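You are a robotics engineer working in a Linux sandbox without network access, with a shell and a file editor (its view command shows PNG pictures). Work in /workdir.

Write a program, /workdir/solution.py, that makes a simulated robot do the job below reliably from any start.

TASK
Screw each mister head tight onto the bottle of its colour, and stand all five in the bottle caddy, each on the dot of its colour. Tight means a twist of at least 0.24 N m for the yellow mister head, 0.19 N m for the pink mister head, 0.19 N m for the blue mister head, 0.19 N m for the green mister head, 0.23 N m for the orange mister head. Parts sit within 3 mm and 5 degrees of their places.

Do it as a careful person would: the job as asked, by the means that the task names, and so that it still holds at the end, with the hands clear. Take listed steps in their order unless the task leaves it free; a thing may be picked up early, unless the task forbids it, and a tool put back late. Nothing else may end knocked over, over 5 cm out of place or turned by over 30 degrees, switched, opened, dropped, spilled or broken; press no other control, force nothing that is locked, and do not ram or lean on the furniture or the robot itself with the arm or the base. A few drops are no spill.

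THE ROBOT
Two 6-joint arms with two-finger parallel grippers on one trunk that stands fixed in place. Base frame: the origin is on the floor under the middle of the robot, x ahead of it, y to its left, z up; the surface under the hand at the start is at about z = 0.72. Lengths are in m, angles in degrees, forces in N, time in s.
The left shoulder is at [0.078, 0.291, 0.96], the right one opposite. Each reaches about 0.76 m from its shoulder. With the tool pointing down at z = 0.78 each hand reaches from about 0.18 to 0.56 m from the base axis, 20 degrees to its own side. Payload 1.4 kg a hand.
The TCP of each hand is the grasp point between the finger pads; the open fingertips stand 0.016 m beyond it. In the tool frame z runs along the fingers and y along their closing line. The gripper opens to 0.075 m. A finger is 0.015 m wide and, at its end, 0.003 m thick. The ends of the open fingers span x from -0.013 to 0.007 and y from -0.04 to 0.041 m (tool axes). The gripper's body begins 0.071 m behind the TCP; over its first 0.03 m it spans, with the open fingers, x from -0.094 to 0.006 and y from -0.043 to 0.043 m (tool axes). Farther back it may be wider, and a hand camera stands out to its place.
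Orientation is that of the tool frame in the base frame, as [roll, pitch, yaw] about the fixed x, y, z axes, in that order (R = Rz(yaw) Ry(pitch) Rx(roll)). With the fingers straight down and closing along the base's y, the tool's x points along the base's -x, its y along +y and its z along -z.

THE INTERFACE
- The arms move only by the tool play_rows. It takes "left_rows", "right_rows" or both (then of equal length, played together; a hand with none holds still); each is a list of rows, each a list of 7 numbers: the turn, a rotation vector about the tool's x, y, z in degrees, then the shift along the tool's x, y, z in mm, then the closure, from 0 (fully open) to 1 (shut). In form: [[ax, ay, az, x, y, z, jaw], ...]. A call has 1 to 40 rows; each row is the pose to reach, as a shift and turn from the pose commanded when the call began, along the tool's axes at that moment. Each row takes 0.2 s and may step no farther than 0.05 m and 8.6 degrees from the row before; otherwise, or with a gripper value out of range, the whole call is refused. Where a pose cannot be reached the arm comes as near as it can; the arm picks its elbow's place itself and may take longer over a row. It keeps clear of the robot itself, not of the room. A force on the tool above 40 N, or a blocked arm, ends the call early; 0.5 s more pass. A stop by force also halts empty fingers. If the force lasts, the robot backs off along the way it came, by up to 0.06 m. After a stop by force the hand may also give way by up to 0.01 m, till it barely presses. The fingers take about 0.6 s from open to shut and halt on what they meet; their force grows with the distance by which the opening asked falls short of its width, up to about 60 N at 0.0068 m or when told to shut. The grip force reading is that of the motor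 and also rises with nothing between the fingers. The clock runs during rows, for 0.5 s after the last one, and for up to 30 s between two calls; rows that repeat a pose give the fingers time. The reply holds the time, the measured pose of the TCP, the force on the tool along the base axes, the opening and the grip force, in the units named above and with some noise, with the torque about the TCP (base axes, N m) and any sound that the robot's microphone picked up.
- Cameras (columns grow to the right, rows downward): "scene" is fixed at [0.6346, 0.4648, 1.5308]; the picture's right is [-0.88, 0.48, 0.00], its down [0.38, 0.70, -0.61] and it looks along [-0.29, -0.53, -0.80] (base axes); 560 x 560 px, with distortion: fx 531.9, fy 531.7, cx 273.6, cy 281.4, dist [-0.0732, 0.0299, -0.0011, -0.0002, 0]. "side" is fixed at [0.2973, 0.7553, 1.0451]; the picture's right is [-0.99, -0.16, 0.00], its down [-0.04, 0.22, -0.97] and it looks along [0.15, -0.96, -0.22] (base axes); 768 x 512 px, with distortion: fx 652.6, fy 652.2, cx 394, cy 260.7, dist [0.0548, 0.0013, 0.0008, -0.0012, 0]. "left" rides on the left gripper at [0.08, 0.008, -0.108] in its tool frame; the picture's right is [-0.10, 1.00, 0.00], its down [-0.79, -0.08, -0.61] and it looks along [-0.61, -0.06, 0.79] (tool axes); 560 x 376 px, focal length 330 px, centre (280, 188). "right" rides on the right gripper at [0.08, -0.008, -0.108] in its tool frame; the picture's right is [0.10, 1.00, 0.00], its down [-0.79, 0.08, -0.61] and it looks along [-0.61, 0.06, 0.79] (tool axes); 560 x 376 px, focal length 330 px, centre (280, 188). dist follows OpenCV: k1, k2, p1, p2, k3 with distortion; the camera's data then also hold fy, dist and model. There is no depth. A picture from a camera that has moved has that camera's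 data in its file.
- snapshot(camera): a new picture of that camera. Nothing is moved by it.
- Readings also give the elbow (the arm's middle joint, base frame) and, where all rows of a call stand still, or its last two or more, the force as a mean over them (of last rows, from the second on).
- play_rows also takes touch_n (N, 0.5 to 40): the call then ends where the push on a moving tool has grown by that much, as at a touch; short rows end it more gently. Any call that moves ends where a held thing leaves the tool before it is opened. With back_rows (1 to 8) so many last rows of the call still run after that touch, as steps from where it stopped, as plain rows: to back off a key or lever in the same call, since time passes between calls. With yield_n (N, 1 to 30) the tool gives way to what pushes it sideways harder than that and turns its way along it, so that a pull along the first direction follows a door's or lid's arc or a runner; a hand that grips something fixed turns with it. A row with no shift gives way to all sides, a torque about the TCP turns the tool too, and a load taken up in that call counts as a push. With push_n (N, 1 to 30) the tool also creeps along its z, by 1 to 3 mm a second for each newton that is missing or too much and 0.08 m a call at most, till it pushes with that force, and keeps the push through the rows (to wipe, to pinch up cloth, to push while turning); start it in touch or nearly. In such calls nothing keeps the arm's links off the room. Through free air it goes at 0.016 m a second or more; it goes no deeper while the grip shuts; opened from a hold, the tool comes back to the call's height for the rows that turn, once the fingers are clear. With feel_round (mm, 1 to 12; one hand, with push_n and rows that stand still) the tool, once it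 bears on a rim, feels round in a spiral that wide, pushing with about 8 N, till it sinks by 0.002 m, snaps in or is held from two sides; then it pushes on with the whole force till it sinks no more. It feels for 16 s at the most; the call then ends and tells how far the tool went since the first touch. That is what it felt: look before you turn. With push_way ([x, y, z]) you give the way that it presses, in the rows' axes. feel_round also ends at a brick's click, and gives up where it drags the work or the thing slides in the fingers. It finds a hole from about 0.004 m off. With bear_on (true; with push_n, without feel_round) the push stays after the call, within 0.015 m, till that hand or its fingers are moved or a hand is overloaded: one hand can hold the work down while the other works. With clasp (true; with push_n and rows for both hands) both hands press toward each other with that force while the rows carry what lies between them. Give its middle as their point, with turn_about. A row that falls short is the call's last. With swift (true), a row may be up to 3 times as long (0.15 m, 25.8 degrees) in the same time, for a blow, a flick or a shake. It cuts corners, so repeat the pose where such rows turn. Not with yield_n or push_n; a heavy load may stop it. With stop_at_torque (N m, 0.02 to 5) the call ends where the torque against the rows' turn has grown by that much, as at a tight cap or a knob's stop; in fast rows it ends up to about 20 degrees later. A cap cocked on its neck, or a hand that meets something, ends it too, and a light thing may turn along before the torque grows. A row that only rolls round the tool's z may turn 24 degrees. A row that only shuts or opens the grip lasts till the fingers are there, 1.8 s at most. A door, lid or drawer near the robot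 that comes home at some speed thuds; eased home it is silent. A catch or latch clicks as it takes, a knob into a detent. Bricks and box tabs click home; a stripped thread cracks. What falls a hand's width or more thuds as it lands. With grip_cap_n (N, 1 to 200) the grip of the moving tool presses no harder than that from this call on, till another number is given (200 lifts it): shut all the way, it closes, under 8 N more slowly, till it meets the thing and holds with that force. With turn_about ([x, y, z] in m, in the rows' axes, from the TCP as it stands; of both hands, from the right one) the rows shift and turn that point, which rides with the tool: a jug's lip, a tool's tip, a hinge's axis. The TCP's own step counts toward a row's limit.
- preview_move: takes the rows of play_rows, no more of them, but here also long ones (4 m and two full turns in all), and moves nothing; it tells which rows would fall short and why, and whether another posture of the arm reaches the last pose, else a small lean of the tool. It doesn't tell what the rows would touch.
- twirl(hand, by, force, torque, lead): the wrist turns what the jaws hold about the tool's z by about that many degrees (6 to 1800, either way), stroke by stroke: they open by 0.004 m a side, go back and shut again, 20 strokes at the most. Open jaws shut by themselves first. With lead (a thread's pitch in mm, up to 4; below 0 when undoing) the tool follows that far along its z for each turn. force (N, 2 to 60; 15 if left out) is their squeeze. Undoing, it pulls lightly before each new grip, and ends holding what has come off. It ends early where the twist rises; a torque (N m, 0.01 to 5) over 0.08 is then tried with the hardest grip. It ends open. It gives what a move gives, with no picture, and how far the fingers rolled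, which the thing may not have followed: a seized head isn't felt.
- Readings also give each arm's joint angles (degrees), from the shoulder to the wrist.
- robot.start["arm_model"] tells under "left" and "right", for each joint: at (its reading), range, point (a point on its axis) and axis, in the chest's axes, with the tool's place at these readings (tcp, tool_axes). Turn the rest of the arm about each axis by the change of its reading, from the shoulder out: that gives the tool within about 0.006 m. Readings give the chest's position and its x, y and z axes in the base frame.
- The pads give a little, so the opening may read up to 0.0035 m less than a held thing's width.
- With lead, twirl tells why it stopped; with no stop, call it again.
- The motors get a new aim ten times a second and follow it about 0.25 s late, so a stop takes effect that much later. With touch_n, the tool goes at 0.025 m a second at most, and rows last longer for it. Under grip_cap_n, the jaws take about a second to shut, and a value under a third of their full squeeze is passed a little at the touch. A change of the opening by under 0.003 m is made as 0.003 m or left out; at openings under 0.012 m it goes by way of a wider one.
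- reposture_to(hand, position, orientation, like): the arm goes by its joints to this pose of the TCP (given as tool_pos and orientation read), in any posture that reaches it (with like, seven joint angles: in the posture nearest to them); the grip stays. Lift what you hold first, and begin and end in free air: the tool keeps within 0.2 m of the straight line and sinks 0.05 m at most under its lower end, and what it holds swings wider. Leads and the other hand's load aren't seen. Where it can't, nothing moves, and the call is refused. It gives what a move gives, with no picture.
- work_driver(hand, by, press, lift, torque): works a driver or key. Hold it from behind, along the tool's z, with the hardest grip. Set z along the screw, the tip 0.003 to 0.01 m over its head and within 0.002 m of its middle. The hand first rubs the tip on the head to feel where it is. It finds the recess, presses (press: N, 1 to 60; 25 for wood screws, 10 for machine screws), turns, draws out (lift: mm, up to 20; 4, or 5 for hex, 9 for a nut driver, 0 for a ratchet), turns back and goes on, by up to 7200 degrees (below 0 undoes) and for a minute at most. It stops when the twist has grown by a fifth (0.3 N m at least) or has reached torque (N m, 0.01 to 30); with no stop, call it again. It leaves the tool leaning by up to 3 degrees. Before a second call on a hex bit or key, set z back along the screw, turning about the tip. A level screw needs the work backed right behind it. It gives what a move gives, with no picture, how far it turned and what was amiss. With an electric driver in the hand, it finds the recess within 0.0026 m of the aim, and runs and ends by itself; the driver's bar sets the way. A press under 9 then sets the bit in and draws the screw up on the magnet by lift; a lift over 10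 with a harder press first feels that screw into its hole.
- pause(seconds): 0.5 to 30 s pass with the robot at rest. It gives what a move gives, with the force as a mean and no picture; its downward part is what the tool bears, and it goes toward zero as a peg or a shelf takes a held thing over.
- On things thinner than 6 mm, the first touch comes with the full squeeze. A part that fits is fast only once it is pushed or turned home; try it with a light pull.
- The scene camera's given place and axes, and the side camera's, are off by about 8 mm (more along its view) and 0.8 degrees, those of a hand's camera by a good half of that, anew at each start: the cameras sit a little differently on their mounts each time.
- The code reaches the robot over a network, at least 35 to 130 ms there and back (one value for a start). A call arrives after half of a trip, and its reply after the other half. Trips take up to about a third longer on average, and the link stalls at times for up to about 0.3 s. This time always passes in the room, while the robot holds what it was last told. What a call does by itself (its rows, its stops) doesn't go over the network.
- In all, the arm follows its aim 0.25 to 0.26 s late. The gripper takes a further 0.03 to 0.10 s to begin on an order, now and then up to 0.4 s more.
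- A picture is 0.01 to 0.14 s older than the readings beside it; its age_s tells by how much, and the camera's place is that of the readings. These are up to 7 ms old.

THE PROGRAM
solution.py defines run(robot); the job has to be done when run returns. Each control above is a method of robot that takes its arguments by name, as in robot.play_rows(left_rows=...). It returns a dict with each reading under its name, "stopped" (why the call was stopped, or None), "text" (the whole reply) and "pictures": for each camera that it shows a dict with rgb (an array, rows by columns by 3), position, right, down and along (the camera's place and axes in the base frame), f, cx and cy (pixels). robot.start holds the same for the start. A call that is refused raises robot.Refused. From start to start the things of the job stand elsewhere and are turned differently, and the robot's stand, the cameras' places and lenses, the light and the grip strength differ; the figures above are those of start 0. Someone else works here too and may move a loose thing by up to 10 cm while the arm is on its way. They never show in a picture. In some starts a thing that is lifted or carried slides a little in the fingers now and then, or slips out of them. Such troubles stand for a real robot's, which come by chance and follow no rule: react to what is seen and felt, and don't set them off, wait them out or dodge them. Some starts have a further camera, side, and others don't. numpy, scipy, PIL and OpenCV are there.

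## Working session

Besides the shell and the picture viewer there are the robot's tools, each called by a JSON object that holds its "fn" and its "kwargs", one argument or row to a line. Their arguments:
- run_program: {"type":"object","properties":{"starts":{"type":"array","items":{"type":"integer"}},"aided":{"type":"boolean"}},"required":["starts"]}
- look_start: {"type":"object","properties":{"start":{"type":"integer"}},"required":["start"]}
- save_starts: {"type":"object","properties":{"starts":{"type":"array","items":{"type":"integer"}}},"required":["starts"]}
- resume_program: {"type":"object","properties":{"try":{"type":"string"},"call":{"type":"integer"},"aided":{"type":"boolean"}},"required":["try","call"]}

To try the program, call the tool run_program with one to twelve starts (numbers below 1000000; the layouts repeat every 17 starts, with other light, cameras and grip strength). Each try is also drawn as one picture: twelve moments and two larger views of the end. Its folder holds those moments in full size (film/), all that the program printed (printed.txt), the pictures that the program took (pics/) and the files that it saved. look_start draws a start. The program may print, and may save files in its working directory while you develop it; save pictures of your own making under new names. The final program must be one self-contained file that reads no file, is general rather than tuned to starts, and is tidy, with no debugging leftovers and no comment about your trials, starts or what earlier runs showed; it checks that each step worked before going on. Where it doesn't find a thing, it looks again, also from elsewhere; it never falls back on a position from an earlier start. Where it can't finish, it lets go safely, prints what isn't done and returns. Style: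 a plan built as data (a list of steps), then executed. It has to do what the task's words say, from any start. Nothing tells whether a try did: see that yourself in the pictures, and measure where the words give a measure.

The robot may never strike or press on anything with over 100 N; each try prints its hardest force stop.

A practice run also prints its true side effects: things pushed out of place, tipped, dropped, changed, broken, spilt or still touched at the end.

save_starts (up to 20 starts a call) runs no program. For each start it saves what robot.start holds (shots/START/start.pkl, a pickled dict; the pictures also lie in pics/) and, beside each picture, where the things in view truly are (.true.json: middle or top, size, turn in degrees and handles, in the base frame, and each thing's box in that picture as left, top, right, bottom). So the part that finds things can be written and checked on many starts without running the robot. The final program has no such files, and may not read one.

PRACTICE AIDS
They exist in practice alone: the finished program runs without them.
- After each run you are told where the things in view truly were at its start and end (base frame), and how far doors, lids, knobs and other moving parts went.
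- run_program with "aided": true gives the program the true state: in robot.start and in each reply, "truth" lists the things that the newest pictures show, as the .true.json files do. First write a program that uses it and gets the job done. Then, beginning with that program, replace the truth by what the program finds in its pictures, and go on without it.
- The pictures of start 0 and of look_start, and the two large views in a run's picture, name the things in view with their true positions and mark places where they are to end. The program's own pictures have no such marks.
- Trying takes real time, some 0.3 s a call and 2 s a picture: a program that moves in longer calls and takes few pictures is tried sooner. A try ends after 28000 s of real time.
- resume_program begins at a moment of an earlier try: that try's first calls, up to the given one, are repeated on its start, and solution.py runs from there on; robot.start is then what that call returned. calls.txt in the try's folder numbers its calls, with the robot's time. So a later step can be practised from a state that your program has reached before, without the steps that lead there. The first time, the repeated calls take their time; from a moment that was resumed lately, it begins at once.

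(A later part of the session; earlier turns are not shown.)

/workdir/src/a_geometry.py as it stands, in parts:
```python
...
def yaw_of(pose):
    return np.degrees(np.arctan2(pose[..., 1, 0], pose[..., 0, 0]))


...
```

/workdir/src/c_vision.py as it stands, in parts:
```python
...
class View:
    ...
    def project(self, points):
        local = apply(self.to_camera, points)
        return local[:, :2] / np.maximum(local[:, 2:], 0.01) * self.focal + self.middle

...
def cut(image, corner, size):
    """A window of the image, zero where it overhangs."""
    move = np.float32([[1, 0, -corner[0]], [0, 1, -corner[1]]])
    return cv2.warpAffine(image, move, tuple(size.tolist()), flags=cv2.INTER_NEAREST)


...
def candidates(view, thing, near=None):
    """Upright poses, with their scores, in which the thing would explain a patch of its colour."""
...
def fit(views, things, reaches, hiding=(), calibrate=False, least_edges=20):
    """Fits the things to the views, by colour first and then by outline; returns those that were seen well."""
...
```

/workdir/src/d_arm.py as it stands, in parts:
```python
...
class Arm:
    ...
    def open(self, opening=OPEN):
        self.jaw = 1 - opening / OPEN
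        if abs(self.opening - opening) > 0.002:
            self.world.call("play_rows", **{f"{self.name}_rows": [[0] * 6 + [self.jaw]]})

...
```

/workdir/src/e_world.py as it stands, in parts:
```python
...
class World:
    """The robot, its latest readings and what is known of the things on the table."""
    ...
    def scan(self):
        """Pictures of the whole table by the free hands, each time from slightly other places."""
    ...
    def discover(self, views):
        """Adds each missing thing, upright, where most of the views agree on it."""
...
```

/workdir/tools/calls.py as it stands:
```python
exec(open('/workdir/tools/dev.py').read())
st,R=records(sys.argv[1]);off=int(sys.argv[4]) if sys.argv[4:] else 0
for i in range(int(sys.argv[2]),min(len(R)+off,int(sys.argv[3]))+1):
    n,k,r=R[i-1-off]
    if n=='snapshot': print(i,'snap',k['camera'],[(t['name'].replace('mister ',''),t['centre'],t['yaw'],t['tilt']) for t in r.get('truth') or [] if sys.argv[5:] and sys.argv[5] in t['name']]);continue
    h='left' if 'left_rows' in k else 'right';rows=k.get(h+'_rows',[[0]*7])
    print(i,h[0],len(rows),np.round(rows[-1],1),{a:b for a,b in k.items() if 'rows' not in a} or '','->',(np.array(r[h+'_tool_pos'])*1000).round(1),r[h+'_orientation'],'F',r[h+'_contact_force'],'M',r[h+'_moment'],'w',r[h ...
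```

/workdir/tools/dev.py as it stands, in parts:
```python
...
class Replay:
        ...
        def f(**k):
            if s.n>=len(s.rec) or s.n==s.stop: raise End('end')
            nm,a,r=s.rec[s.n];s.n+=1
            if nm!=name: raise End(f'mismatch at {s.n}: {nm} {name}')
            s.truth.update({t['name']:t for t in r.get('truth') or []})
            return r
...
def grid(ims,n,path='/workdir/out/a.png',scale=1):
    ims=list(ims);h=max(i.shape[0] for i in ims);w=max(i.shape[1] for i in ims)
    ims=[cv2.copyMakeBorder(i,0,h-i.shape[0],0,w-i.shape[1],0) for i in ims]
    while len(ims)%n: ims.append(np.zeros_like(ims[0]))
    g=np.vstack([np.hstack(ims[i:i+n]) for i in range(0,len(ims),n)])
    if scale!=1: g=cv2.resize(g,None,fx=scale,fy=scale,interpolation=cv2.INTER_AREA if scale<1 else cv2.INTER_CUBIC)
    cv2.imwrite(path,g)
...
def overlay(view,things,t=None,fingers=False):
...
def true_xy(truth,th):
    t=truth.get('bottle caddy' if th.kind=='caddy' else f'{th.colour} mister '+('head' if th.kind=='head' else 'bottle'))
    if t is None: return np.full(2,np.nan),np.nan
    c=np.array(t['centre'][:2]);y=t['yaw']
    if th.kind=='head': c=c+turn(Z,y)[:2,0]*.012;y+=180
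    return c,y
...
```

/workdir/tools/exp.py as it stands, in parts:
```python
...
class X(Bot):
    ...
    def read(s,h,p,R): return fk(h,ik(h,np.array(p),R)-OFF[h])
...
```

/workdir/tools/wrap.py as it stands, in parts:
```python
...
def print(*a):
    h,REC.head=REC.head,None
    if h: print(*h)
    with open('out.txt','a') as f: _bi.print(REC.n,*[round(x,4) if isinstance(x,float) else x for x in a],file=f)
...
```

```bash
cd /workdir && cat src/f_*.py
```

```text
# ---------------------------------------------------------------- picking and placing

# The height on a thing's axis that the fingers aim at and how far short of it they stay, their opening before,
# the squeeze, the width they should find, and the headings and pitches of the tool that leave them room.
Grasp = namedtuple("Grasp", "height short opening force width headings pitches")
NECK = Grasp(0.08, 0, 0.06, 40, 0.031, range(0, 360, 20), range(-80, 121, 10))
BODY = Grasp(0.04, 0, OPEN, 40, 0.056, range(0, 360, 20), range(-110, -39, 10))
SHROUD = Grasp(0.0405, 0, 0.042, 60, 0.018, (0, 180), range(-90, 121, 10))
COLLAR = Grasp(0.004, 0.008, 0.04, 60, 0.03, range(95, 266, 10), range(-115, -44, 10))
COLLAR_REVERSED = COLLAR._replace(headings=(60, 75, 90, -60, -75, -90), pitches=(85, 95, 105))

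# The first grasp is that for an upright thing; the others are for one that has fallen.
GRASPS = {"bottle": [NECK, BODY], "head": [SHROUD, COLLAR, COLLAR_REVERSED]}
GRASPS["mister"] = [how._replace(height=COLLAR_TIGHT + how.height) for how in GRASPS["head"]] + [BODY]
MISTER_TOP = GRASPS["mister"][0]
LIFT = {"bottle": 0.045, "head": 0.09, "mister": 0.045}
LYING_TILT = {"bottle": 87, "head": 99, "mister": 103}
FROM_ABOVE = (0, 10, 20, 30, 40, 50, -15)
BACK_OFF = 0.055
GUARD = 18    # N of push that end a move toward a thing

Carry = namedtuple("Carry", "cost arm how grip source twist goal")


def grips_for(how, pitches):
    """Poses of the tool in the thing's frame, and a small cost for each."""
    heading, pitch = (a.ravel() for a in np.meshgrid(how.headings, pitches))
    return shift(z=how.height) @ pointing(heading, pitch) @ shift(z=-how.short), 0.005 * abs(pitch)


def visit_costs(arm, thing, poses, how, grips, twists=(0,), onto=None):
    """What it costs to lift the thing from each pose, or to set it down there: [pose, grip, twist]."""
    shares, ignore = np.array([0.3, 0.65, 1]), [thing, onto]
    raised = shift(z=LIFT[thing.kind] * shares) @ poses[:, None, None] @ turn(Z, np.outer(twists, shares))
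    carried = arm.strain(raised[:, None] @ grips[:, None, None], how.width, ignore).max(-1)
    backed_off = (poses[:, None] @ grips)[:, :, None] @ shift(z=[0, -BACK_OFF / 2, -BACK_OFF])
    empty = arm.strain(backed_off, how.opening, ignore).max(-1)
    nozzle = thing.shape.balls[thing.shape.balls[:, 0] > 0.022]
    swing = crowding(arm.world.room_beside(placed_balls(raised, nozzle), ignore)).max(-1)
    return carried + empty[..., None] + swing[:, None] + 0.002 * np.abs(twists)


def plan_carry(arms, thing, goals, dislike=None, onto=None, sources=None, source_costs=0.0, pitches=FROM_ABOVE):
    """The best arm and grip to take the thing from one of the sources to one of the goals, which may be `onto` another.

    Without sources it starts from where it is, and in the grip it is in if it is held.
    The shutting fingers may spin a head a little in its stand, and it may be twisted as it is lifted.
    dislike(goal, grip) adds to the cost.
    """
    held, in_stand = sources is None and thing.holder, thing.kind == "head" and not (thing.holder or thing.fallen)
    twists, spins = ((0, 25, -25, 50, -50), (0, 15, -15)) if in_stand else ((0,), (0,))
    if sources is None:
        sources, source_costs = thing.pose @ turn(Z, spins), 0.02 * np.abs(spins)
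    ways = [(held, held.how)] if held else [(arm, how) for arm in arms if arm.load in (None, thing)
                                            for how in GRASPS[thing.kind][:None if thing.fallen else 1]]
    carries = []
    for arm, how in ways:
        if held:
            grips, picks = arm.grip[None], np.zeros((1, 1, 1))
        else:
            grips, costs = grips_for(how, how.pitches if thing.fallen else pitches)
            steepest = np.argsort((sources[0] @ grips)[:, 2, 2])[:140]
            grips, costs = grips[steepest], costs[steepest, None] + np.reshape(source_costs, (-1, 1, 1))
            picks = visit_costs(arm, thing, sources, how, grips, twists) + costs
        best = np.argsort(picks.min((0, 2)))[:None if thing.fallen else 16]
        picks, grips = picks[:, best], grips[best]
        places = visit_costs(arm, thing, goals, how, grips, onto=onto)[..., 0]
        places += dislike(goals[:, None], grips) if dislike else 0
        totals = picks.min((0, 2)) + places.min(0)
        k = totals.argmin()
        source, twist = np.unravel_index(picks[:, k].argmin(), (len(picks), picks.shape[2]))
        carries.append(Carry(totals[k], arm, how, grips[k], sources[source], twists[twist],
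                             goals[places[:, k].argmin()]))
    return min(carries, key=lambda carry: carry.cost, default=Carry(math.inf, *[None] * 6))


def has_moved(thing, before):
    change = norm(thing.pose - before, axis=0)
    return change[3] > 0.012 or change[Z if thing.kind == "bottle" else X] > math.radians(15)


def grasp(world, thing, plan):
    """Looks at the thing from close by and shuts a hand on it; plan() gives the carry, which is returned."""
    just_found = False
    for _ in range(5):
        carry, before = plan(), thing.pose
        if carry.cost > TOO_COSTLY:
            raise Trouble(f"no way to carry {thing} was found")
        if thing.holder:
            return carry
        arm, how, spin = carry.arm, carry.how, inv(before) @ carry.source
        arm.other.park()
        arm.travel(carry.source @ carry.grip @ shift(z=-BACK_OFF))
        arm.open(how.opening)
        seen, just_found = thing in world.look(arm, wanted=[thing]) or just_found, False
        if not seen:
            world.search(thing)
            just_found = True
        elif not has_moved(thing, before):
            goal = thing.pose @ spin @ carry.grip
            arm.line(goal @ shift(z=-0.04), goal, stride=0.01, touch_n=GUARD)
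            arm.settle(goal)
            arm.shut(how.force)
            if abs(arm.opening - how.width) < 0.004:
                thing.pose = thing.taken_from = thing.pose @ spin
                arm.hold(thing, how)
                return carry
            arm.open(max(how.opening, min(OPEN, arm.opening + 0.01)))
            arm.line(goal @ shift(z=-BACK_OFF))
    raise Trouble(f"{thing} could not be grasped")


def pick_up(world, thing, plan):
    """Grasps and lifts the thing, unless it is held already."""
    held = thing.holder
    carry = grasp(world, thing, plan)
    if not held:
        lifted = shift(z=LIFT[thing.kind]) @ thing.pose @ turn(Z, carry.twist)
        carry.arm.line(lifted @ carry.arm.grip, stride=0.012)
    return carry


def hover(arm, goal):
    arm.other.park()
    arm.travel(shift(z=LIFT[arm.load.kind]) @ goal @ arm.grip)


def lower(arm, goal):
    """Sets the load down on the goal, which is just below it."""
    arm.line(shift(z=0.003) @ goal @ arm.grip, stride=0.01)
    arm.settle(shift(z=0.003) @ goal @ arm.grip)
    arm.line(shift(z=-0.0005) @ goal @ arm.grip, stride=0.002)


def let_go(arm, height):
    """Opens the hand and backs away from a load that lies, or else stands at this height."""
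    thing = arm.release()
    if not thing.fallen:
        thing.pose = standing(thing.xy, yaw_of(thing.pose), height)
    arm.open(arm.how.opening)
    arm.line(arm.pose() @ shift(z=-BACK_OFF), stride=0.012)


def set_down(world, arm, goal):
    """Puts the load on the table and sees that it stays there."""
    thing = arm.load
    hover(arm, goal)
    world.look(arm)
    lower(arm, goal)
    let_go(arm, TABLE)
    if thing not in world.look(arm, wanted=[thing]):
        world.search(thing)


def regrasp(world, thing, plan, rests):
    """Puts the held thing down at one of the rests if plan() finds it easier to carry it on from there."""
    arm = thing.holder
    costs = visit_costs(arm, thing, rests, arm.how, arm.grip[None]).ravel()
    easiest = np.argsort(costs)[:120]
    carry = plan(sources=rests[easiest], source_costs=costs[easiest])
    if carry.cost < plan().cost:
        set_down(world, arm, carry.source)


def lying_poses(world, thing):
    """Poses in which the thing would lie free on the table, with the same side up as now."""
    roll = np.degrees(np.arctan2(thing.pose[2, 1], -thing.pose[2, 0]))
    flat = turn(Y, LYING_TILT[thing.kind]) @ turn(Z, roll if thing.kind == "bottle" else math.copysign(90, roll))
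    points = apply(flat, np.vstack([part.points for part in thing.shape.parts]))
    flat = shift(*-points.mean(0)[:2], -points[:, 2].min()) @ flat
    spots = np.array(np.meshgrid(*np.linspace(world.area[0] + [0.025, 0], world.area[1], 8).T)).reshape(2, -1, 1)
    poses = (standing(spots, ALL_YAWS[::2]) @ flat).reshape(-1, 4, 4)
    return poses[world.room_beside(placed_balls(poses, thing.shape.balls), [thing]) > 0.008]


def fetch(world, thing, plan):
    """Picks the thing up for the carry that plan() gives; if it has fallen awkwardly, by way of a better place."""
    if thing.fallen and plan().cost > AWKWARD:
        pick_up(world, thing, lambda: plan_carry(world.arms, thing, thing.pose[None]))
        regrasp(world, thing, plan, lying_poses(world, thing))
    return pick_up(world, thing, plan)


def line_up(world, arm, support, goal, stages):
    """Lowers the load toward goal(), a pose on the support, correcting it by both cameras.

    Each stage gives a height over the goal and how far off the load may be there.
    """
    thing, before = arm.load, support.pose
    tried = [(arm.pose() @ arm.mount)[:3, 2]]

    def tool(height):
        return shift(z=height) @ goal() @ arm.grip

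    def watch():
        passing = [tool(height) for height in np.linspace(0, stages[0][0], 3)] + [tool(0) @ shift(z=-BACK_OFF)]
        arm.other.watch(goal()[:3, 3] + [0, 0, 0.04], tried, [support], passing)

    watch()
    for height, tolerance in stages:
        if abs(arm.pose() - tool(height))[2, 3] > 0.008:
            arm.line(tool(height + 0.004), stride=0.01)
        for _ in range(6):
            arm.settle(tool(height), 0.6 * tolerance)
            seen = world.look(arm, arm.other, wanted=[support])
            if has_moved(support, before):
                raise Trouble(f"{support} has been moved")
            error = step_between(thing.pose, shift(z=height) @ goal())
            if not seen >= {thing, support}:
                watch()
            elif norm(error[:2]) < tolerance and abs(error[2]) < 0.002 and norm(error[3:5]) < 2:
                break
        else:
            raise Trouble(f"{thing} could not be lined up with {support}") if support in seen else world.lose(support)
```

```bash
cd /workdir && cat src/g_*.py
```

```text
# ---------------------------------------------------------------- the job

THREAD_PITCH = 0.004
STROKE = np.arange(140, -51, -10)    # headings of the right hand while it turns a head on the table
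THREAD_HOLDS = 170                   # turn after which a bottle can be lifted by its head
TRIAL_LIFT = 0.03
ALL_YAWS = np.arange(-180, 180, 15)

# Where a mister is tightened: tilted so that the left hand holds it from the side and the right has a long stroke.
IN_AIR = make_pose([0.388, -0.054, 0.975], Rotation.from_rotvec([31, -35, 0], degrees=True)) @ shift(z=-0.037)
AIR_STROKE = np.arange(136, -65, -5)
SIDE_GRIP = shift(z=0.019) @ pointing(-94, 90)
SPARE_TORQUE = 0.25
ON_DOT = 0.0022


def spot_costs(world, thing, spots):
    """What it costs to screw a head on at each of these places."""
    ignore = [thing, world.things.get(("head", thing.colour))]
    tools = standing(spots.T)[:, None] @ shift(z=COLLAR_RESTING + SHROUD.height) @ pointing(STROKE[::3])
    swept = placed_balls(standing(spots.T), np.array([[0, 0, 0.005, 0.038], [0, 0, 0.12, 0.04]]))
    return world.right.strain(tools, SHROUD.opening, ignore).max(-1) + crowding(world.room_beside(swept, ignore))


def work_spot(world, thing):
    """A free place on the table, no nearer to its edge than the things stood, in all turns."""
    spots = np.array(list(itertools.product(world.area[0][0] + np.arange(0, 0.2, 0.01), np.arange(-0.1, 0.12, 0.01))))
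    return standing(spots[(spot_costs(world, thing, spots) + 0.3 * abs(spots[:, 1])).argmin()], ALL_YAWS)


def ready_to_turn(world, thing):
    """Whether the right hand holds the thing from straight above."""
    return thing.holder is world.right and tilt_of(world.right.grip @ DOWN) < 6


def survey(world, _):
    if not world.area:
        world.survey()


def find_parts(world, colour):
    for thing in sorted(world.lost, key=lambda thing: thing.kind != "caddy"):
        if thing.colour in (colour, None):
            world.locate(thing)


def bring_bottle(world, colour):
    """Stands the bottle, with its head if that is on already, where the right hand can turn the head."""
    thing = world.things.get(("mister", colour)) or world.the("bottle", colour)
    ready = world.seated(colour) if thing.kind == "bottle" else thing.tight or ready_to_turn(world, thing)
    if not thing.fallen and (ready or not thing.holder and spot_costs(world, thing, thing.xy[None])[0] < 0.5):
        return
    carry = fetch(world, thing, lambda **options: plan_carry(world.arms, thing, work_spot(world, thing), **options))
    set_down(world, carry.arm, carry.goal)


def seat_head(world, colour):
    if ("mister", colour) in world.things or world.seated(colour):
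        return
    bottle, head = world.the("bottle", colour), world.the("head", colour)

    def seat(yaw):
        return standing(bottle.xy, yaw, TABLE + COLLAR_RESTING)

    def regrasps(goal, grip):
        lost = (STROKE[0] + 5 - yaw_of(goal @ grip @ DOWN)) % 360
        return 0.25 * (lost > 25) + 0.4 * (lost % 180 > 25)

    def plan(**options):
        for arms in ([world.right], world.arms):
            carry = plan_carry(arms, head, seat(STROKE[0] + ALL_YAWS), regrasps, bottle, **options)
            if carry.cost < AWKWARD:
                break
        return carry

    carry = fetch(world, head, plan)
    arm, yaw = carry.arm, yaw_of(carry.goal)
    hover(arm, seat(yaw))
    line_up(world, arm, bottle, lambda: seat(yaw), [(0.085, 0.002), (0.015, 0.0018)])
    lower(arm, shift(z=-0.001) @ seat(yaw))
    world.look(arm, arm.other, wanted=[bottle])
    if not world.seated(colour):
        raise Trouble(f"{head} does not sit on its bottle")


def stroke_plan(world, head):
    """The upright grip on a seated head that leaves the right hand the longest stroke."""
    grips, _ = grips_for(SHROUD, [0])
    grip = min(grips, key=lambda grip: (STROKE[0] + 8 - yaw_of(head.pose @ grip @ DOWN)) % 360)
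    cost = world.right.strain(head.pose @ grip @ shift(z=[0, -BACK_OFF]), SHROUD.opening, [head]).max()
    return Carry(cost, world.right, SHROUD, grip, head.pose, 0, head.pose)


def bottle_hangs_on(world, mister, bottle):
    """Whether the left camera sees the bottle's band under the lifted head rather than down on the table."""
    tried, tool, evidence = [], world.right.pose(), 0
    while len(tried) < 4 and abs(evidence) < 0.3 and world.left.watch(
            mister.pose[:3, 3] + [0, 0, 0.03], tried, passing=[tool, shift(z=-TRIAL_LIFT) @ tool]):
        view = world.left.view()
        mask = view.open_for(mister, world.things.values())
        came, stayed = (match(view, bottle.shape, pose, bottle.colour, mask, 8)[0] or 0
                        for pose in (mister.pose, standing(mister.xy)))
        print("   lift check", came, stayed)
        evidence += came - stayed
    return evidence > 0


def start_thread(world, colour):
    """Turns the head while pressing it down; the bottle stays behind by its friction on the table."""
    if ("mister", colour) in world.things:
        return
    bottle, head, arm = world.the("bottle", colour), world.the("head", colour), world.right
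    turned = 0
    for _ in range(4):
        if head.holder and not (ready_to_turn(world, head) and yaw_of(arm.pose() @ DOWN) > STROKE[-1] + 30):
            let_go(head.holder, head.pose[2, 3])
        arm.other.park()
        grasp(world, head, lambda: stroke_plan(world, head))
        degrees = min(yaw_of(arm.pose() @ DOWN) - STROKE[-1], THREAD_HOLDS + 30 - turned)
        if degrees > 5:
            arm.follow(np.array([arm.pose()] * 3), push_n=10)
            arm.turn_about(standing(head.xy), -degrees, push_n=10)
            turned += degrees
        if turned >= THREAD_HOLDS:
            break
    mister = Thing("mister", colour, mister_shape(colour, COLLAR_STARTED), head.pose @ shift(z=-COLLAR_STARTED))
    world.exchange([bottle, arm.release()], [mister])
    arm.hold(mister, MISTER_TOP)
    arm.line(shift(z=TRIAL_LIFT) @ arm.pose(), stride=0.008)
    if not bottle_hangs_on(world, mister, bottle):
        bottle.pose, head.pose = standing(mister.xy), mister.pose @ shift(z=COLLAR_STARTED)
        world.exchange([arm.release()], [bottle, head])
        arm.hold(head, SHROUD)
        lower(arm, standing(bottle.xy, yaw_of(head.pose), TABLE + COLLAR_RESTING))
        raise Trouble(f"the thread of {head} has not caught")


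def twist_felt(world, mister):
    """The lesser of the torques about the mister's axis that the two hands feel."""
    axis = mister.pose[:3, 2]
    return min(axis @ world.right.reading("moment"), -axis @ world.left.reading("moment"))


def tighten(world, colour):
    """The left hand holds the bottle in the air while the right turns the head, until both feel the twist."""
    mister, left, right = world.the("mister", colour), world.left, world.right
    if mister.tight:
        return
    pick_up(world, mister, lambda: plan_carry([right], mister, mister.pose[None], pitches=[0]))
    left.park()
    left.open()
    for stroke in range(4):
        flip = yaw_of(right.grip @ DOWN)
        tools = IN_AIR @ turn(Z, AIR_STROKE - flip) @ right.grip
        tools = tools[right.margin(right.joints(tools)) > 3]
        if len(tools) < 10:
            raise Trouble(f"{mister} sits askew in the hand")
        if stroke == 0:
            right.travel(tools[0])
            left.travel(IN_AIR @ SIDE_GRIP @ shift(z=-0.07))
        else:
            back = yaw_of(inv(mister.pose) @ tools[0] @ inv(right.grip)) % 360
            right.turn_about(mister.pose, back)
            right.line(tools[0])
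        if mister not in world.look(left, right):
            raise Trouble(f"{mister} is not seen in the hand")
        goal = mister.pose @ turn(Z, -yaw_of(inv(IN_AIR) @ mister.pose)) @ SIDE_GRIP
        left.line(goal, stride=0.012)
        left.settle(goal)
        left.shut(60)
        if abs(left.opening - 0.054) > 0.006:
            raise Trouble(f"the left hand missed {mister}")
        degrees, before = 5 * (len(tools) - 1) - 15, mister.pose
        stopped = right.turn_about(mister.pose, -degrees, -THREAD_PITCH * degrees / 360, stop_at_torque=0.35)
        print("   stroke", -yaw_of(inv(before) @ mister.pose) % 360, twist_felt(world, mister))
        for _ in range(16 if stopped else 0):
            right.turn_about(mister.pose, -3, hold=2)
            print("   proof", mister.pose[:3, 2] @ right.reading("moment"), mister.pose[:3, 2] @ left.reading("moment"))
            mister.tight = twist_felt(world, mister) > TIGHT[colour] + SPARE_TORQUE
            if mister.tight or right.margin(right.joints()) < 1:
                break
        if mister.tight:
            mister.shape = mister_shape(colour, COLLAR_TIGHT)
            mister.pose = mister.pose @ shift(z=COLLAR_STARTED - COLLAR_TIGHT)
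            right.hold(mister, MISTER_TOP)
        left.open()
        left.line(left.pose() @ shift(z=-0.07))
        if mister.tight:
            return left.park()
    raise Trouble(f"{mister} does not come tight")


def dot(world, colour, yaw=0.0):
    middle = apply(world.the("caddy").pose, np.array([[*world.cells[colour], 0]]))[0]
    return standing(middle, yaw, TABLE + CADDY_FLOOR)


def off_dot(world, mister):
    return norm(mister.xy - dot(world, mister.colour)[:2, 3])


def stand_in_caddy(world, colour):
    mister, caddy = world.the("mister", colour), world.the("caddy")
    if mister.support:
        return
    others = np.array([dot(world, other)[:2, 3] for other in TIGHT if other != colour])

    def in_the_way(goal, _):
        return crowding(norm((goal @ shift(x=0.045))[..., None, :2, 3] - others, axis=-1).min(-1) - 0.04)

    def plan(**options):
        return plan_carry(world.arms, mister, dot(world, colour, ALL_YAWS), in_the_way, **options)

    if mister.holder and plan().cost > 0.6:
        regrasp(world, mister, plan, work_spot(world, mister))
    carry = pick_up(world, mister, plan)
    arm, yaw = carry.arm, yaw_of(carry.goal)
    hover(arm, carry.goal)
    line_up(world, arm, caddy, lambda: dot(world, colour, yaw), [(0.045, 0.002), (0.0012, 0.0014)])
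    let_go(arm, TABLE + CADDY_FLOOR)
    if not world.look(arm, arm.other, wanted=[mister, caddy]) >= {mister, caddy}:
        world.search(mister, caddy)
    print("   off dot", off_dot(world, mister))
    if off_dot(world, mister) > ON_DOT:
        raise Trouble(f"{mister} stands {1000 * off_dot(world, mister):.1f} mm off its dot")
    mister.support, mister.berth = caddy, inv(caddy.pose) @ mister.pose


def inspect(world, _):
    """Looks at each mister in the caddy once more, since the hands have worked next to it."""
    caddy, unchecked = world.the("caddy"), {thing for thing in world.things.values() if thing.support}
    for arm in world.viewpoints(caddy.pose[:3, 3] + [0, 0, 0.05], [caddy, *unchecked]):
        seen = world.look(arm, wanted=[caddy, *unchecked])
        unchecked -= {mister for mister in seen & unchecked
                      if caddy in seen and off_dot(world, mister) < ON_DOT + 0.0004}
        if not unchecked:
            return
    for mister in unchecked:
        mister.support = None
    raise Trouble(", ".join(f"{mister} is not seen on its dot" for mister in unchecked))


def clear_hands(world, _):
    for arm in world.arms:
        arm.park()


Step = namedtuple("Step", "action colour")
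PLAN = [Step(survey, None),
        *(Step(action, colour) for colour in TIGHT
          for action in (find_parts, bring_bottle, seat_head, start_thread, tighten, stand_in_caddy)),
        Step(inspect, None),
        Step(clear_hands, None)]
ATTEMPTS, ROUNDS = 5, 2


def get_clear(arm):
    """After a trouble: an empty hand opens and backs off, and a low load is lifted straight up."""
    if not arm.load:
        if arm.jaw == 1:
            arm.open(np.clip(arm.opening + 0.02, SHROUD.opening, OPEN))
        if arm.clearance(arm.joints()) < 0.008:
            arm.line(arm.pose() @ shift(z=-BACK_OFF), stride=0.01)
    elif arm.clearance(arm.joints()) < 0.004 and tilt_of(arm.load.pose) < 15:
        floor = TABLE + (COLLAR_RESTING if arm.load.kind == "head" else CADDY_FLOOR)
        arm.line(shift(z=max(0, floor + LIFT[arm.load.kind] - arm.load.pose[2, 3])) @ arm.pose(), stride=0.01)


def put_away(world, arm):
    """Frees a hand: a head goes back to where it came from, anything else to a free place on the table."""
    thing = arm.load
    with contextlib.suppress(Trouble):
        hover(arm, thing.taken_from if thing.kind == "head" else plan_carry([arm], thing, work_spot(world, thing)).goal)
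    with contextlib.suppress(Trouble):
        lowest = placed_balls(thing.pose, thing.shape.balls) @ [0, 0, 1, -1]
        arm.line(shift(z=TABLE - lowest.min()) @ arm.pose(), stride=0.008, touch_n=6)
    with contextlib.suppress(Trouble):
        if arm.load:
            let_go(arm, thing.pose[2, 3])


def execute(world, plan):
    """Does the steps in turn. After a trouble it begins again, and each step skips what is done already.

    A colour, or another step, that keeps failing is left out.
    """
    troubles, index = Counter(), 0
    while index < len(plan) and troubles[survey] < ATTEMPTS:
        action, colour = plan[index]
        index += 1
        try:
            if troubles[colour or action] < ATTEMPTS:
                action(world, colour)
        except Trouble as trouble:
            print(f"{action.__name__.replace('_', ' ')}: {trouble}")
            troubles[colour or action] += 1
            index = 0
            for arm in sorted(world.arms, key=lambda arm: bool(arm.load)):
                with contextlib.suppress(Trouble):
                    get_clear(arm)
                if arm.load and troubles[colour or action] == ATTEMPTS:
                    put_away(world, arm)


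def undone(world):
    for colour in TIGHT:
        mister = world.things.get(("mister", colour))
        if not (mister and mister.tight):
            yield f"the {colour} head is not screwed tight onto its bottle"
        if not (mister and mister.support):
            yield f"the {colour} mister does not stand on its dot"


def run(robot):
    world = World(robot)
    for _ in range(ROUNDS):
        if any(undone(world)):
            execute(world, PLAN)
    for task in undone(world):
        print(f"Not done: {task}.")
```

```bash
cd /workdir && ls runs | tail -12; d=$(ls -d runs/020_*408*); awk '$1>=128 && $1<=150' $d/out.txt | cut -c1-260; python tools/calls.py 020_*408 130 146 2>&1 | cut -c1-220 | head -30
```

```text
019_start307
019_start308
019_start309
019_start310
020_start401
020_start402
020_start403
020_start404
020_start405
020_start406
020_start407
020_start408
130    carry left  h 0.118 pitch 0 twist 0 cost 0.01 w 0.0182 goal [0.439 0.111] heading -120
132    watch right 1.65 75 56 -50 0.36
135    line_up lr -c d[0.4 0.8 -0. ] e[0.5 1. -0. ] | ye-m* d[-0.2 2.7 0.9] tilt 1.0 e[0. 0.8 0.2] e[0.3 -0.1 -0.6] T1
137    line_up lr -c d[-0.2 0.2 -0. ] e[0.3 1.2 -0. ] | ye-m* d[-0.3 0.2 -0. ] tilt 1.0 e[-0.2 1. 0.1] e[0. 0.1 0.4] T1
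139    line_up lr -c d[0.1 0. -0. ] e[0.4 1.2 -0. ] | ye-m* d[0.1 0. -0. ] tilt 1.0 e[-0.2 1. 0.1] e[0.1 0.1 0.3] T1
141    line_up lr -c d[-0.1 0. -0. ] e[0.3 1.3 -0. ] | ye-m* d[-0.1 0. -0. ] tilt 1.0 e[-0.3 1. 0. ] e[-0. 0.1 0.3] T1
143    line_up lr -c d[0.1 -0.1 -0. ] e[0.4 1.1 -0. ] | ye-m* d[0. -0.2 -0.1] tilt 1.0 e[-0.3 0.9 1. ] e[-0. -0. 0.2] T1
145    line_up lr -c d[0. 0. -0.] e[0.4 1.1 -0. ] | ye-m* d[-0. -0. -0.] tilt 1.0 e[-0.3 0.9 0.9] e[-0. -0. 0.2] T1
145 stand in caddy: the yellow mister could not be lined up with the caddy
145 ## 6 stand_in_caddy yellow t 246.8
145    carry left held h 0.118 pitch 1 twist 0 cost 0.00 w 0.0182 goal [0.44  0.112] heading -120
148    watch right 1.68 60 68 0 0.36
130 l 5 [ -0.   -0.    0.   -0.5  -1.5 -45.    1. ]  -> [246.3  -9.  882.2] [-177.5, 0.4, 153.9] F [0.7, 0.7, -0.8] M [-0.04, 0.01, 0.02] w 0.0182 
131 l 16 [  -0.9   -0.6   90.2 -119.1  187.4  -11.5    1. ]  -> [437.5 109.2 890.4] [178.6, 2.2, 64.2] F [-0.2, -0.2, 0.5] M [-0.01, 0.03, 0.05] w 0.0182 
132 r 18 [   9.3  -50.7 -110.5 -122.   346.6   83.1    0.4]  -> [364.2 -51.3 896.7] [-140.3, 16.4, -58.0] F [0.3, 0.5, 1.2] M [0.0, 0.03, 0.02] w 0.0422 
133 l 3 [-0.  -0.2  0.5 -2.5 -0.5  3.8  1. ]  -> [435.6 107.3 886.8] [178.8, 2.2, 63.8] F [-0.2, -0.7, 0.4] M [-0.01, -0.03, 0.06] w 0.0182 
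134 snap left []
135 snap right []
136 snap left []
137 snap right []
138 snap left []
139 snap right []
140 snap left []
141 snap right []
142 snap left []
143 snap right []
144 snap left []
145 snap right []
146 r 18 [  -8.9   50.8  109.8  201.2  123.3 -293.     0.4]  -> [ 252.8 -403.4  979.9] [179.7, -1.7, -178.8] F [-0.8, 0.1, -0.6] M [0.0, 0.0, 0.03] w 0.0422 
```

```bash
cd /workdir && d=$(ls -d runs/020_*404*); grep -n -i "blue\|bl-h" $d/out.txt | cut -c1-230 | head -30; cat tools/calls.py; cat tools/sum.py
```

```text
108:489 ## 13 find_parts blue t 926.9
113:499    recognise the blue head 0.8588 [ 0.563 -0.126  0.804] 0.5154
114:502 ## 14 bring_bottle blue t 1008.5
118:508 bring bottle: the blue bottle slipped out of the left hand
119:544 ## 13 find_parts blue t 1032.7
124:553    recognise the blue bottle 0.8223 [0.259 0.193 0.745] 85.7217
125:557 ## 14 bring_bottle blue t 1104.8
134:589 ## 15 seat_head blue t 1177.8
135:589    grasp r bl-h d[0.4 -2.6 -0.5] tilt 0.8 e[1.3 -2. 1.5] T0
138:602    line_up rl bl-h* d[-3.3 1.4 0.2] tilt 0.8 e[0.1 -1.6 0.5] T1 | bl-b d[-0.3 0.4 0. ] tilt 0.0 e[0.1 -1.6 -0.2] T0
139:606    line_up rl bl-h* d[-0.1 0.6 0.3] tilt 0.3 e[-0.2 -1.4 0.5] T1 | bl-b d[-0.2 0. 0. ] tilt 0.0 e[-0.1 -1.6 -0.2] T0
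140:612    line_up rl bl-h* d[0.4 0.1 -0.5] tilt 0.3 e[-0.5 -0.3 -0.4] T1 | bl-b d[-0.7 0.6 0. ] tilt 0.0 e[-0.8 -0.9 -0.2] T0
141:615    line_up rl bl-h* d[0.1 -0.6 0. ] tilt 0.1 e[-0.7 -0.8 -0.4] T1 | bl-b d[-0.6 -0.1 0. ] tilt 0.0 e[-1.5 -1. -0.2] T0
142:619    seat_head rl bl-h* d[0.4 0.1 0.2] tilt 0.2 e[-0.6 -0.5 -0.3] T1 | bl-b d[-0.5 1.4 0. ] tilt 0.0 e[-1. -0.6 -0.2] T1
143:624 ## 16 start_thread blue t 1216.6
144:624    grasp r bl-h d[1.5 1.4 0.5] tilt 0.4 e[-0.2 -1.2 0.3] T0
147:633 ## 17 tighten blue t 1241.4
156:660 ## 18 stand_in_caddy blue t 1291.6
exec(open('/workdir/tools/dev.py').read())
st,R=records(sys.argv[1]);off=int(sys.argv[4]) if sys.argv[4:] else 0
for i in range(int(sys.argv[2]),min(len(R)+off,int(sys.argv[3]))+1):
    n,k,r=R[i-1-off]
    if n=='snapshot': print(i,'snap',k['camera'],[(t['name'].replace('mister ',''),t['centre'],t['yaw'],t['tilt']) for t in r.get('truth') or [] if sys.argv[5:] and sys.argv[5] in t['name']]);continue
    h='left' if 'left_rows' in k else 'right';rows=k.get(h+'_rows',[[0]*7])
    print(i,h[0],len(rows),np.round(rows[-1],1),{a:b for a,b in k.items() if 'rows' not in a} or '','->',(np.array(r[h+'_tool_pos'])*1000).round(1),r[h+'_orientation'],'F',r[h+'_contact_force'],'M',r[h+'_moment'],'w',r[h+'_gripper_width'],(r['stopped'] or '')[:60])
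# sum.py RUN : short summary of each try
import sys,glob,re,collections
import numpy as np
for d in sorted(glob.glob(f'/workdir/runs/{sys.argv[1]}*')):
    L=open(d+'/out.txt').read().split('\n');print('=====',d.split('/')[-1],L[-2])
    step='';n=0;un=collections.Counter()
    for l in L[:-2]:
        o=None
        if '##' in l: step=' '.join(l.split()[2:5]);continue
        if re.match(r'\d+ [a-zA-Z]',l) and 'survey 11' not in l and 'survey err' not in l or 'sound' in l or 'heard' in l or 'Error' in l or ('stopped' in l and 'torque grew' not in l): o=l[:130]
        for s in l.split('|'):
            m=re.search(r'(\S+) UNSEEN',s)
            if m: un[m[1]]+=1
            m=re.search(r'(\S+) d\[([^\]]*)\]',s)
            if m and np.linalg.norm([float(x) for x in re.findall(r'-?\d+\.?\d*',m[2])])>(6 if '*' in m[1] else 11): o=(o or l.split()[0])+' JUMP '+' '.join(s.split())[:130]
        if o:
            n+=1
            if n<=int(sys.argv[2] if sys.argv[2:] else 6): print(f'[{step}]',o)
    print('  strokes',*[round(float(l.split()[2])) for l in L if ' stroke ' in l],'off',*[round(1000*float(l.split()[3]),1) for l in L if 'off dot' in l],'lift',*['/'.join(f'{float(x):.1f}' for x in l.split()[3:5]) for l in L if 'lift check' in l],dict(un) or '',f'+{n}')
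```

```bash
cd /workdir && d=$(ls -d runs/020_*404*); sed -n 1,6p $d/out.txt | cut -c1-200; grep -n -v "watch\|line_up\|proof\|carry\|##" $d/out.txt | awk -F: '$1>6 && $1<113' | cut -c1-150 | head -50
```

```text
93 ## 0 survey None t 0.0
93 survey err [0.5 0.2 1.3 0.3 0.4 0.7 0.9 1.2 0.4 0.9]
93 survey 11 [-2.3  0.4 -1.7  2.4 -3.2 -3.3 -7.1] [-0.  -2.1  2.8 -2.1 -1.2  1.7  6.8]
97 ## 2 bring_bottle yellow t 170.4
97    grasp l ye-b d[-0.6 0.8 -0. ] tilt 0.0 e[-0.7 1. -0.2] T0
100    carry left  h 0.080 pitch 0 twist 0 cost 0.00 w 0.0299 goal [ 0.262 -0.   ] heading 30
7:100    INJECT drop of the yellow bottle row 6
8:102     heard: thud
9:102 bring bottle: the yellow bottle slipped out of the left hand
15:148    recognise the yellow bottle -0.1448 [0.118 0.362 0.752] 110.4563
20:160    recognise the yellow bottle 0.042 [0.534 0.47  0.791] 141.7868
25:172    recognise the yellow bottle 0.2 [0.364 0.287 0.761] 110.6554
26:172 find parts: the yellow bottle was not found
32:216    recognise the yellow bottle 0.11 [0.55  0.422 0.805] 163.165
37:228    recognise the yellow bottle 0.0702 [ 0.323 -0.367  0.782] 127.8815
42:239    recognise the yellow bottle 0.1392 [0.485 0.405 0.785] 119.5936
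43:239 find parts: the yellow bottle was not found
49:284    recognise the yellow bottle -0.0556 [0.209 0.358 0.738] 90.0406
54:296    recognise the yellow bottle 0.0307 [0.2   0.322 0.803] 154.1581
59:307    recognise the yellow bottle 0.0528 [ 0.268 -0.283  0.805] 155.0144
60:307 find parts: the yellow bottle was not found
66:352    recognise the yellow bottle -0.0965 [0.199 0.367 0.735] 90.0391
71:365    recognise the yellow bottle 0.1098 [0.544 0.426 0.805] 154.165
76:377    recognise the yellow bottle 0.2 [0.432 0.353 0.739] 74.4962
77:377 find parts: the yellow bottle was not found
79:382    grasp l pi-b d[0.6 1.8 0. ] tilt 0.0 e[0.8 2. -0.2] T0
81:390    set_down l pi-b* d[-1.5 -1.5 1. ] tilt 0.4 e[-0.1 -0.8 -0.5] T0
82:395    set_down l pi-b d[0.3 -0.2 0. ] tilt 0.0 e[0.7 -0.2 -0.2] T0
84:399    grasp r pi-h d[0.3 -0.4 0.1] tilt 1.2 e[-0. -0.5 0.9] T0
89:415    seat_head rl pi-b d[-0.9 0.4 0. ] tilt 0.0 e[-0.1 0.2 -0.2] T1 | pi-h* d[0.4 0.2 0.2] tilt 0.2 e[0. 0.7 0. ] T1
92:422    lift check 0.5593 0.0
95:429    tighten lr pi-m* d[-3.3 -0. -1.2] tilt 45.4 e[0.6 0.2 0.8] e[0.7 0.5 0.7] T46
96:435    stopped: stopped in row 13 (right hand): the torque grew by the amount asked; the commanded pose is now the measured on
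97:435    stroke 173.7542 -0.0902
105:453    stand_in_caddy rl -c d[-0.5 0.2 -0. ] e[-0.3 -0. -0. ] | pi-m d[-0.5 0.4 0. ] tilt 0.0 e[-0.6 1. -0.2] e[-1.2 1. -1. ] T0
106:453    vec -0.28 -0.76 0.02 -1.81
107:453    off dot 0.0008
```

```bash
cd /workdir && grep -h "survey 1\|survey [0-9] " runs/02*/out.txt runs/019*/out.txt | cut -c1-16 | sort | uniq -c; cat tools/dev.py; cat tools/pic.py
```

```text
      2 32 survey 11 [ -
      1 32 survey 11 [ 1
      1 32 survey 11 [ 3
      2 32 survey 11 [-0
      2 32 survey 11 [-1
      1 32 survey 11 [-2
      1 32 survey 12 [ -
      1 32 survey 12 [ 1
      1 32 survey 12 [ 3
      1 32 survey 12 [-0
      1 32 survey 12 [-1
      1 32 survey 12 [-2
      1 61 survey 12 [ 1
      1 93 survey 10 [ 1
      1 93 survey 11 [-2
import os,sys,glob,pickle,time,json
os.environ['OMP_NUM_THREADS']=os.environ['OPENBLAS_NUM_THREADS']='1'
for _f in sorted(glob.glob('/workdir/src/[a-z]_*.py')): exec(compile(open(_f).read(),_f,'exec'))
cv2.setNumThreads(1)
np.set_printoptions(precision=4,suppress=True,linewidth=190)
def rundir(r): return glob.glob(f'/workdir/runs/{r}*')[0]
def records(r):
    f=open(rundir(r)+'/rec.pkl','rb');out=[]
    for _ in range(5000):
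        try: out.append(pickle.load(f))
        except Exception: break
    return out[0],out[1:]
class End(BaseException): pass
class Replay:
    class Refused(Exception): pass
    def __init__(s,r,stop=None):
        s.start,s.rec=records(r);s.n=0;s.stop=stop;s.truth={t['name']:t for t in s.start.get('truth') or []}
    def __getattr__(s,name):
        def f(**k):
            if s.n>=len(s.rec) or s.n==s.stop: raise End('end')
            nm,a,r=s.rec[s.n];s.n+=1
            if nm!=name: raise End(f'mismatch at {s.n}: {nm} {name}')
            s.truth.update({t['name']:t for t in r.get('truth') or []})
            return r
        return f
def grid(ims,n,path='/workdir/out/a.png',scale=1):
    ims=list(ims);h=max(i.shape[0] for i in ims);w=max(i.shape[1] for i in ims)
    ims=[cv2.copyMakeBorder(i,0,h-i.shape[0],0,w-i.shape[1],0) for i in ims]
    while len(ims)%n: ims.append(np.zeros_like(ims[0]))
    g=np.vstack([np.hstack(ims[i:i+n]) for i in range(0,len(ims),n)])
    if scale!=1: g=cv2.resize(g,None,fx=scale,fy=scale,interpolation=cv2.INTER_AREA if scale<1 else cv2.INTER_CUBIC)
    cv2.imwrite(path,g)
def bgr(rgb,t=None,gain=1.15):
    im=np.ascontiguousarray(np.clip(rgb[:,:,::-1]*gain,0,255).astype(np.uint8))
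    if t is not None: cv2.putText(im,str(t),(5,368),0,.6,(0,255,255),2)
    return im
def overlay(view,things,t=None,fingers=False):
    im=bgr(view.rgb,t)
    for th in things:
        for p in th.shape.parts:
            if p.colour and view.shows(p,th.pose):
                for u in part_outline(view,p,th.pose)[:,3:5]: cv2.circle(im,tuple((u*16).astype(int)),12,(0,0,255),-1,cv2.LINE_AA,4)
    if fingers:
        m=view.open_to(np.array([0,0,-5.]));im[cv2.Canny((m*255).astype(np.uint8),50,100)>0]=(255,255,0)
    return im
def true_xy(truth,th):
    t=truth.get('bottle caddy' if th.kind=='caddy' else f'{th.colour} mister '+('head' if th.kind=='head' else 'bottle'))
    if t is None: return np.full(2,np.nan),np.nan
    c=np.array(t['centre'][:2]);y=t['yaw']
    if th.kind=='head': c=c+turn(Z,y)[:2,0]*.012;y+=180
    return c,y
class _U(pickle.Unpickler):
    def persistent_load(s,p): return None if p=='REC' else globals()[p]
def state(run,call,off=0):
    """world saved before a step at this call, with a robot that replays the record from there"""
    f=sorted(glob.glob(rundir(run)+f'/state_{call}_*.pkl'))[-1]
    w,gauge,truth=_U(open(f,'rb')).load();w.robot=Replay(run);w.robot.n=call-off;w.robot.truth=truth;w.gauge=gauge
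    return w
def advance(w,to,off=0):
    """feed the recorded readings up to (not including) call `to`"""
    while w.robot.n<to-1-off:
        nm,k,r=w.robot.rec[w.robot.n]
        if nm=='snapshot': w.robot.snapshot(**k)
        else: w.call(nm,**k)
# pic.py RUN OFFSET n n n : pictures of these calls
exec(open('/workdir/tools/dev.py').read())
st,R=records(sys.argv[1]);off=int(sys.argv[2]);ims=[]
for n in map(int,sys.argv[3:]):
    nm,k,r=R[n-1-off];assert nm=='snapshot',(n,nm)
    ims.append(bgr(r['pictures'][k['camera']]['rgb'],n))
grid(ims,min(2,len(ims)) if len(ims)<5 else 3,scale=1 if len(ims)<5 else .75)
```

```bash
cd /workdir && grep -H "survey 1\|survey [0-9] " runs/02*/out.txt runs/019*/out.txt | cut -c1-60; grep -l "^93 survey" runs/*/out.txt
```

```text
runs/020_start401/out.txt:32 survey 12 [-2.2  0.4 -1.   0.2 
runs/020_start402/out.txt:32 survey 12 [ 3.7  1.  -1.8 -1.3 
runs/020_start403/out.txt:61 survey 12 [ 1.5 -1.4  0.8  0.6 
runs/020_start404/out.txt:93 survey 11 [-2.3  0.4 -1.7  2.4 
runs/020_start405/out.txt:32 survey 12 [-1.  -1.4  0.   1.  
runs/020_start406/out.txt:32 survey 12 [-0.3  0.8 -0.   0.1 
runs/020_start407/out.txt:32 survey 12 [ -3.4   0.3   1.2   
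runs/020_start408/out.txt:32 survey 12 [ 1.3  1.5 -3.4  3.3 
runs/019_start301/out.txt:93 survey 10 [ 1.7 -1.4  0.5 -0.7 
runs/019_start302/out.txt:32 survey 11 [-2.5  0.4 -1.9 -1.8 
runs/019_start303/out.txt:32 survey 11 [-1.  -1.5 -0.  -1.6 
runs/019_start304/out.txt:32 survey 11 [-0.1  0.9 -0.4  8.1 
runs/019_start305/out.txt:32 survey 11 [ -3.5   0.4   1.5  -
runs/019_start306/out.txt:32 survey 11 [ 1.1  1.5 -2.9  5.1 
runs/019_start307/out.txt:32 survey 11 [ 3.4  1.8 -2.1 -0.8 
runs/019_start308/out.txt:32 survey 11 [-0.2 -0.1 -4.8  2.9 
runs/019_start309/out.txt:32 survey 11 [-1.7  0.7  1.6  0.5 
runs/019_start310/out.txt:32 survey 11 [ -3.5   2.1   0.3  -
runs/019_start301/out.txt
runs/020_start404/out.txt
```

```bash
cd /workdir && cat > /tmp/sv.py <<'E'
exec(open('/workdir/tools/dev.py').read())
for run in sys.argv[1:]:
    rp=Replay(run);w=World(rp)
    try:
        views=w.scan()
    except End as e: print(e);continue
    for thing in w.lost:
        found=[(round(c[0],2),i,c[1][:2,3].round(3),round(float(yaw_of(c[1])))) for i,v in enumerate(views) for c in candidates(v,thing) if c[0]>.4]
        xy,yaw=true_xy(rp.truth,thing)
        good=[f for f in found if norm(f[2]-xy)<.05]
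        if len([g for g in good if g[0]>.5])<3 or len(found)>2*len(good): print(run,thing,xy,yaw,found)
    w.discover(views)
    before={t:t.pose for t in w.things.values()}
    seen=fit(views,list(w.things.values()),(60,24,8),calibrate=True)
    for t in w.things.values():
        if t not in seen: print(run,'unseen',t,before[t][:2,3],yaw_of(before[t]),true_xy(rp.truth,t))
    print(run,'lost',[str(t) for t in w.lost])
    pickle.dump([v.rgb for v in views],open('/tmp/v.pkl','wb'))
    grid([overlay(v,[t for t in w.things.values()],i) for i,v in enumerate(views)],4,f'/workdir/out/sv_{run[-3:]}.png',.7)
E
timeout 300 python /tmp/sv.py 020_start404 020_start403
```

```text
020_start404 unseen the blue head [ 0.5489 -0.0967] -48.000000000000036 (array([ 0.5585, -0.1311]), 277.0)
020_start404 lost []
020_start403 unseen the blue head [ 0.5149 -0.124 ] -48.000000000000036 (array([ 0.5025, -0.1121]), 277.0)
020_start403 lost []
```

```bash
cd /workdir && cat > /tmp/sv2.py <<'E'
exec(open('/workdir/tools/dev.py').read())
for run in sys.argv[1:]:
    rp=Replay(run);w=World(rp)
    views=w.scan()
    thing=[t for t in w.lost if t.key==('head','blue')][0]
    found=[(round(c[0],2),i,c[1][:2,3].round(3),round(float(yaw_of(c[1])))) for i,v in enumerate(views) for c in candidates(v,thing) if c[0]>.4]
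    print(run,true_xy(rp.truth,thing),found)
    w.discover(views)
    seen=fit(views,list(w.things.values()),(60,24,8),calibrate=True)
    xy,yaw=true_xy(rp.truth,thing)
    ims=[]
    for i,v in enumerate(views):
        u=v.project(np.array([[*xy,.82]]))[0]
        if (u>0).all() and (u<v.size).all():
            im=overlay(v,[thing]);c=cut(im,(u-60).astype(int),np.array([120,120]));c=cv2.resize(c,None,fx=2,fy=2);cv2.putText(c,str(i),(5,20),0,.6,(0,255,255),2);ims.append(c)
    grid(ims,5,f'/workdir/out/sv_{run[-3:]}.png')
E
timeout 300 python /tmp/sv2.py 020_start404 020_start403
```

```text
020_start404 (array([ 0.5585, -0.1311]), 277.0) [(0.72, 1, array([ 0.549, -0.097]), -48), (0.78, 2, array([ 0.553, -0.104]), 48), (0.44, 2, array([ 0.586, -0.322]), 128), (0.49, 2, array([ 0.621, -0.368]), -56), (0.8, 2, array([ 0.553, -0.104]), 80), (0.77, 3, array([ 0.545, -0.108]), -80), (0.53, 3, array([ 0.586, -0.3  ]), 120), (0.75, 4, array([ 0.541, -0.11 ]), -80), (0.76, 4, array([ 0.54, -0.11]), -80), (0.78, 5, array([ 0.547, -0.117]), -80), (0.78, 5, array([ 0.546, -0.117]), -80), (0.8, 7, array([ 0.549, -0.11 ]), -80), (0.9, 9, array([ 0.563, -0.121]), -16), (0.52, 9, array([ 0.579, -0.357]), 144), (0.91, 9, array([ 0.563, -0.121]), -16), (0.65, 9, array([ 0.566, -0.118]), -176), (0.91, 9, array([ 0.563, -0.122]), -16), (0.83, 11, array([ 0.569, -0.127]), -80), (0.83, 11, array([ 0.569, -0.127]), -80), (0.54, 12, array([0.288, 0.157]), 168), (0.42, 13, array([0.307, 0.136]), 128), (0.79, 14, array([ 0.57 , -0.119]), -72), (0.8, 14, array([ 0.57 , -0.119]), -72)]
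020_start403 (array([ 0.5025, -0.1121]), 277.0) [(0.63, 1, array([ 0.651, -0.463]), -48), (0.78, 1, array([ 0.516, -0.143]), -80), (0.47, 1, array([ 0.591, -0.341]), -48), (0.71, 2, array([ 0.511, -0.136]), -48), (0.72, 2, array([ 0.511, -0.137]), -56), (0.79, 3, array([ 0.513, -0.136]), -80), (0.75, 4, array([ 0.523, -0.131]), -80), (0.76, 4, array([ 0.522, -0.131]), -80), (0.75, 5, array([ 0.514, -0.124]), -48), (0.76, 5, array([ 0.515, -0.124]), -48), (0.6, 5, array([ 0.521, -0.123]), 160), (0.9, 7, array([ 0.518, -0.139]), -80), (0.46, 7, array([ 0.53 , -0.126]), -176), (0.82, 9, array([ 0.521, -0.121]), -24), (0.51, 9, array([ 0.569, -0.376]), 144), (0.65, 9, array([ 0.522, -0.124]), 144), (0.53, 9, array([ 0.608, -0.188]), 8), (0.7, 11, array([ 0.507, -0.113]), 96), (0.51, 11, array([ 0.517, -0.13 ]), 144), (0.69, 11, array([ 0.507, -0.114]), 96), (0.51, 11, array([ 0.518, -0.13 ]), 144), (0.4, 12, array([0.28 , 0.151]), 136), (0.41, 13, array([0.305, 0.143]), 120), (0.71, 14, array([ 0.503, -0.115]), 32), (0.57, 14, array([ 0.512, -0.125]), 168), (0.79, 14, array([ 0.503, -0.116]), -88), (0.42, 14, array([ 0.528, -0.133]), 168)]
```

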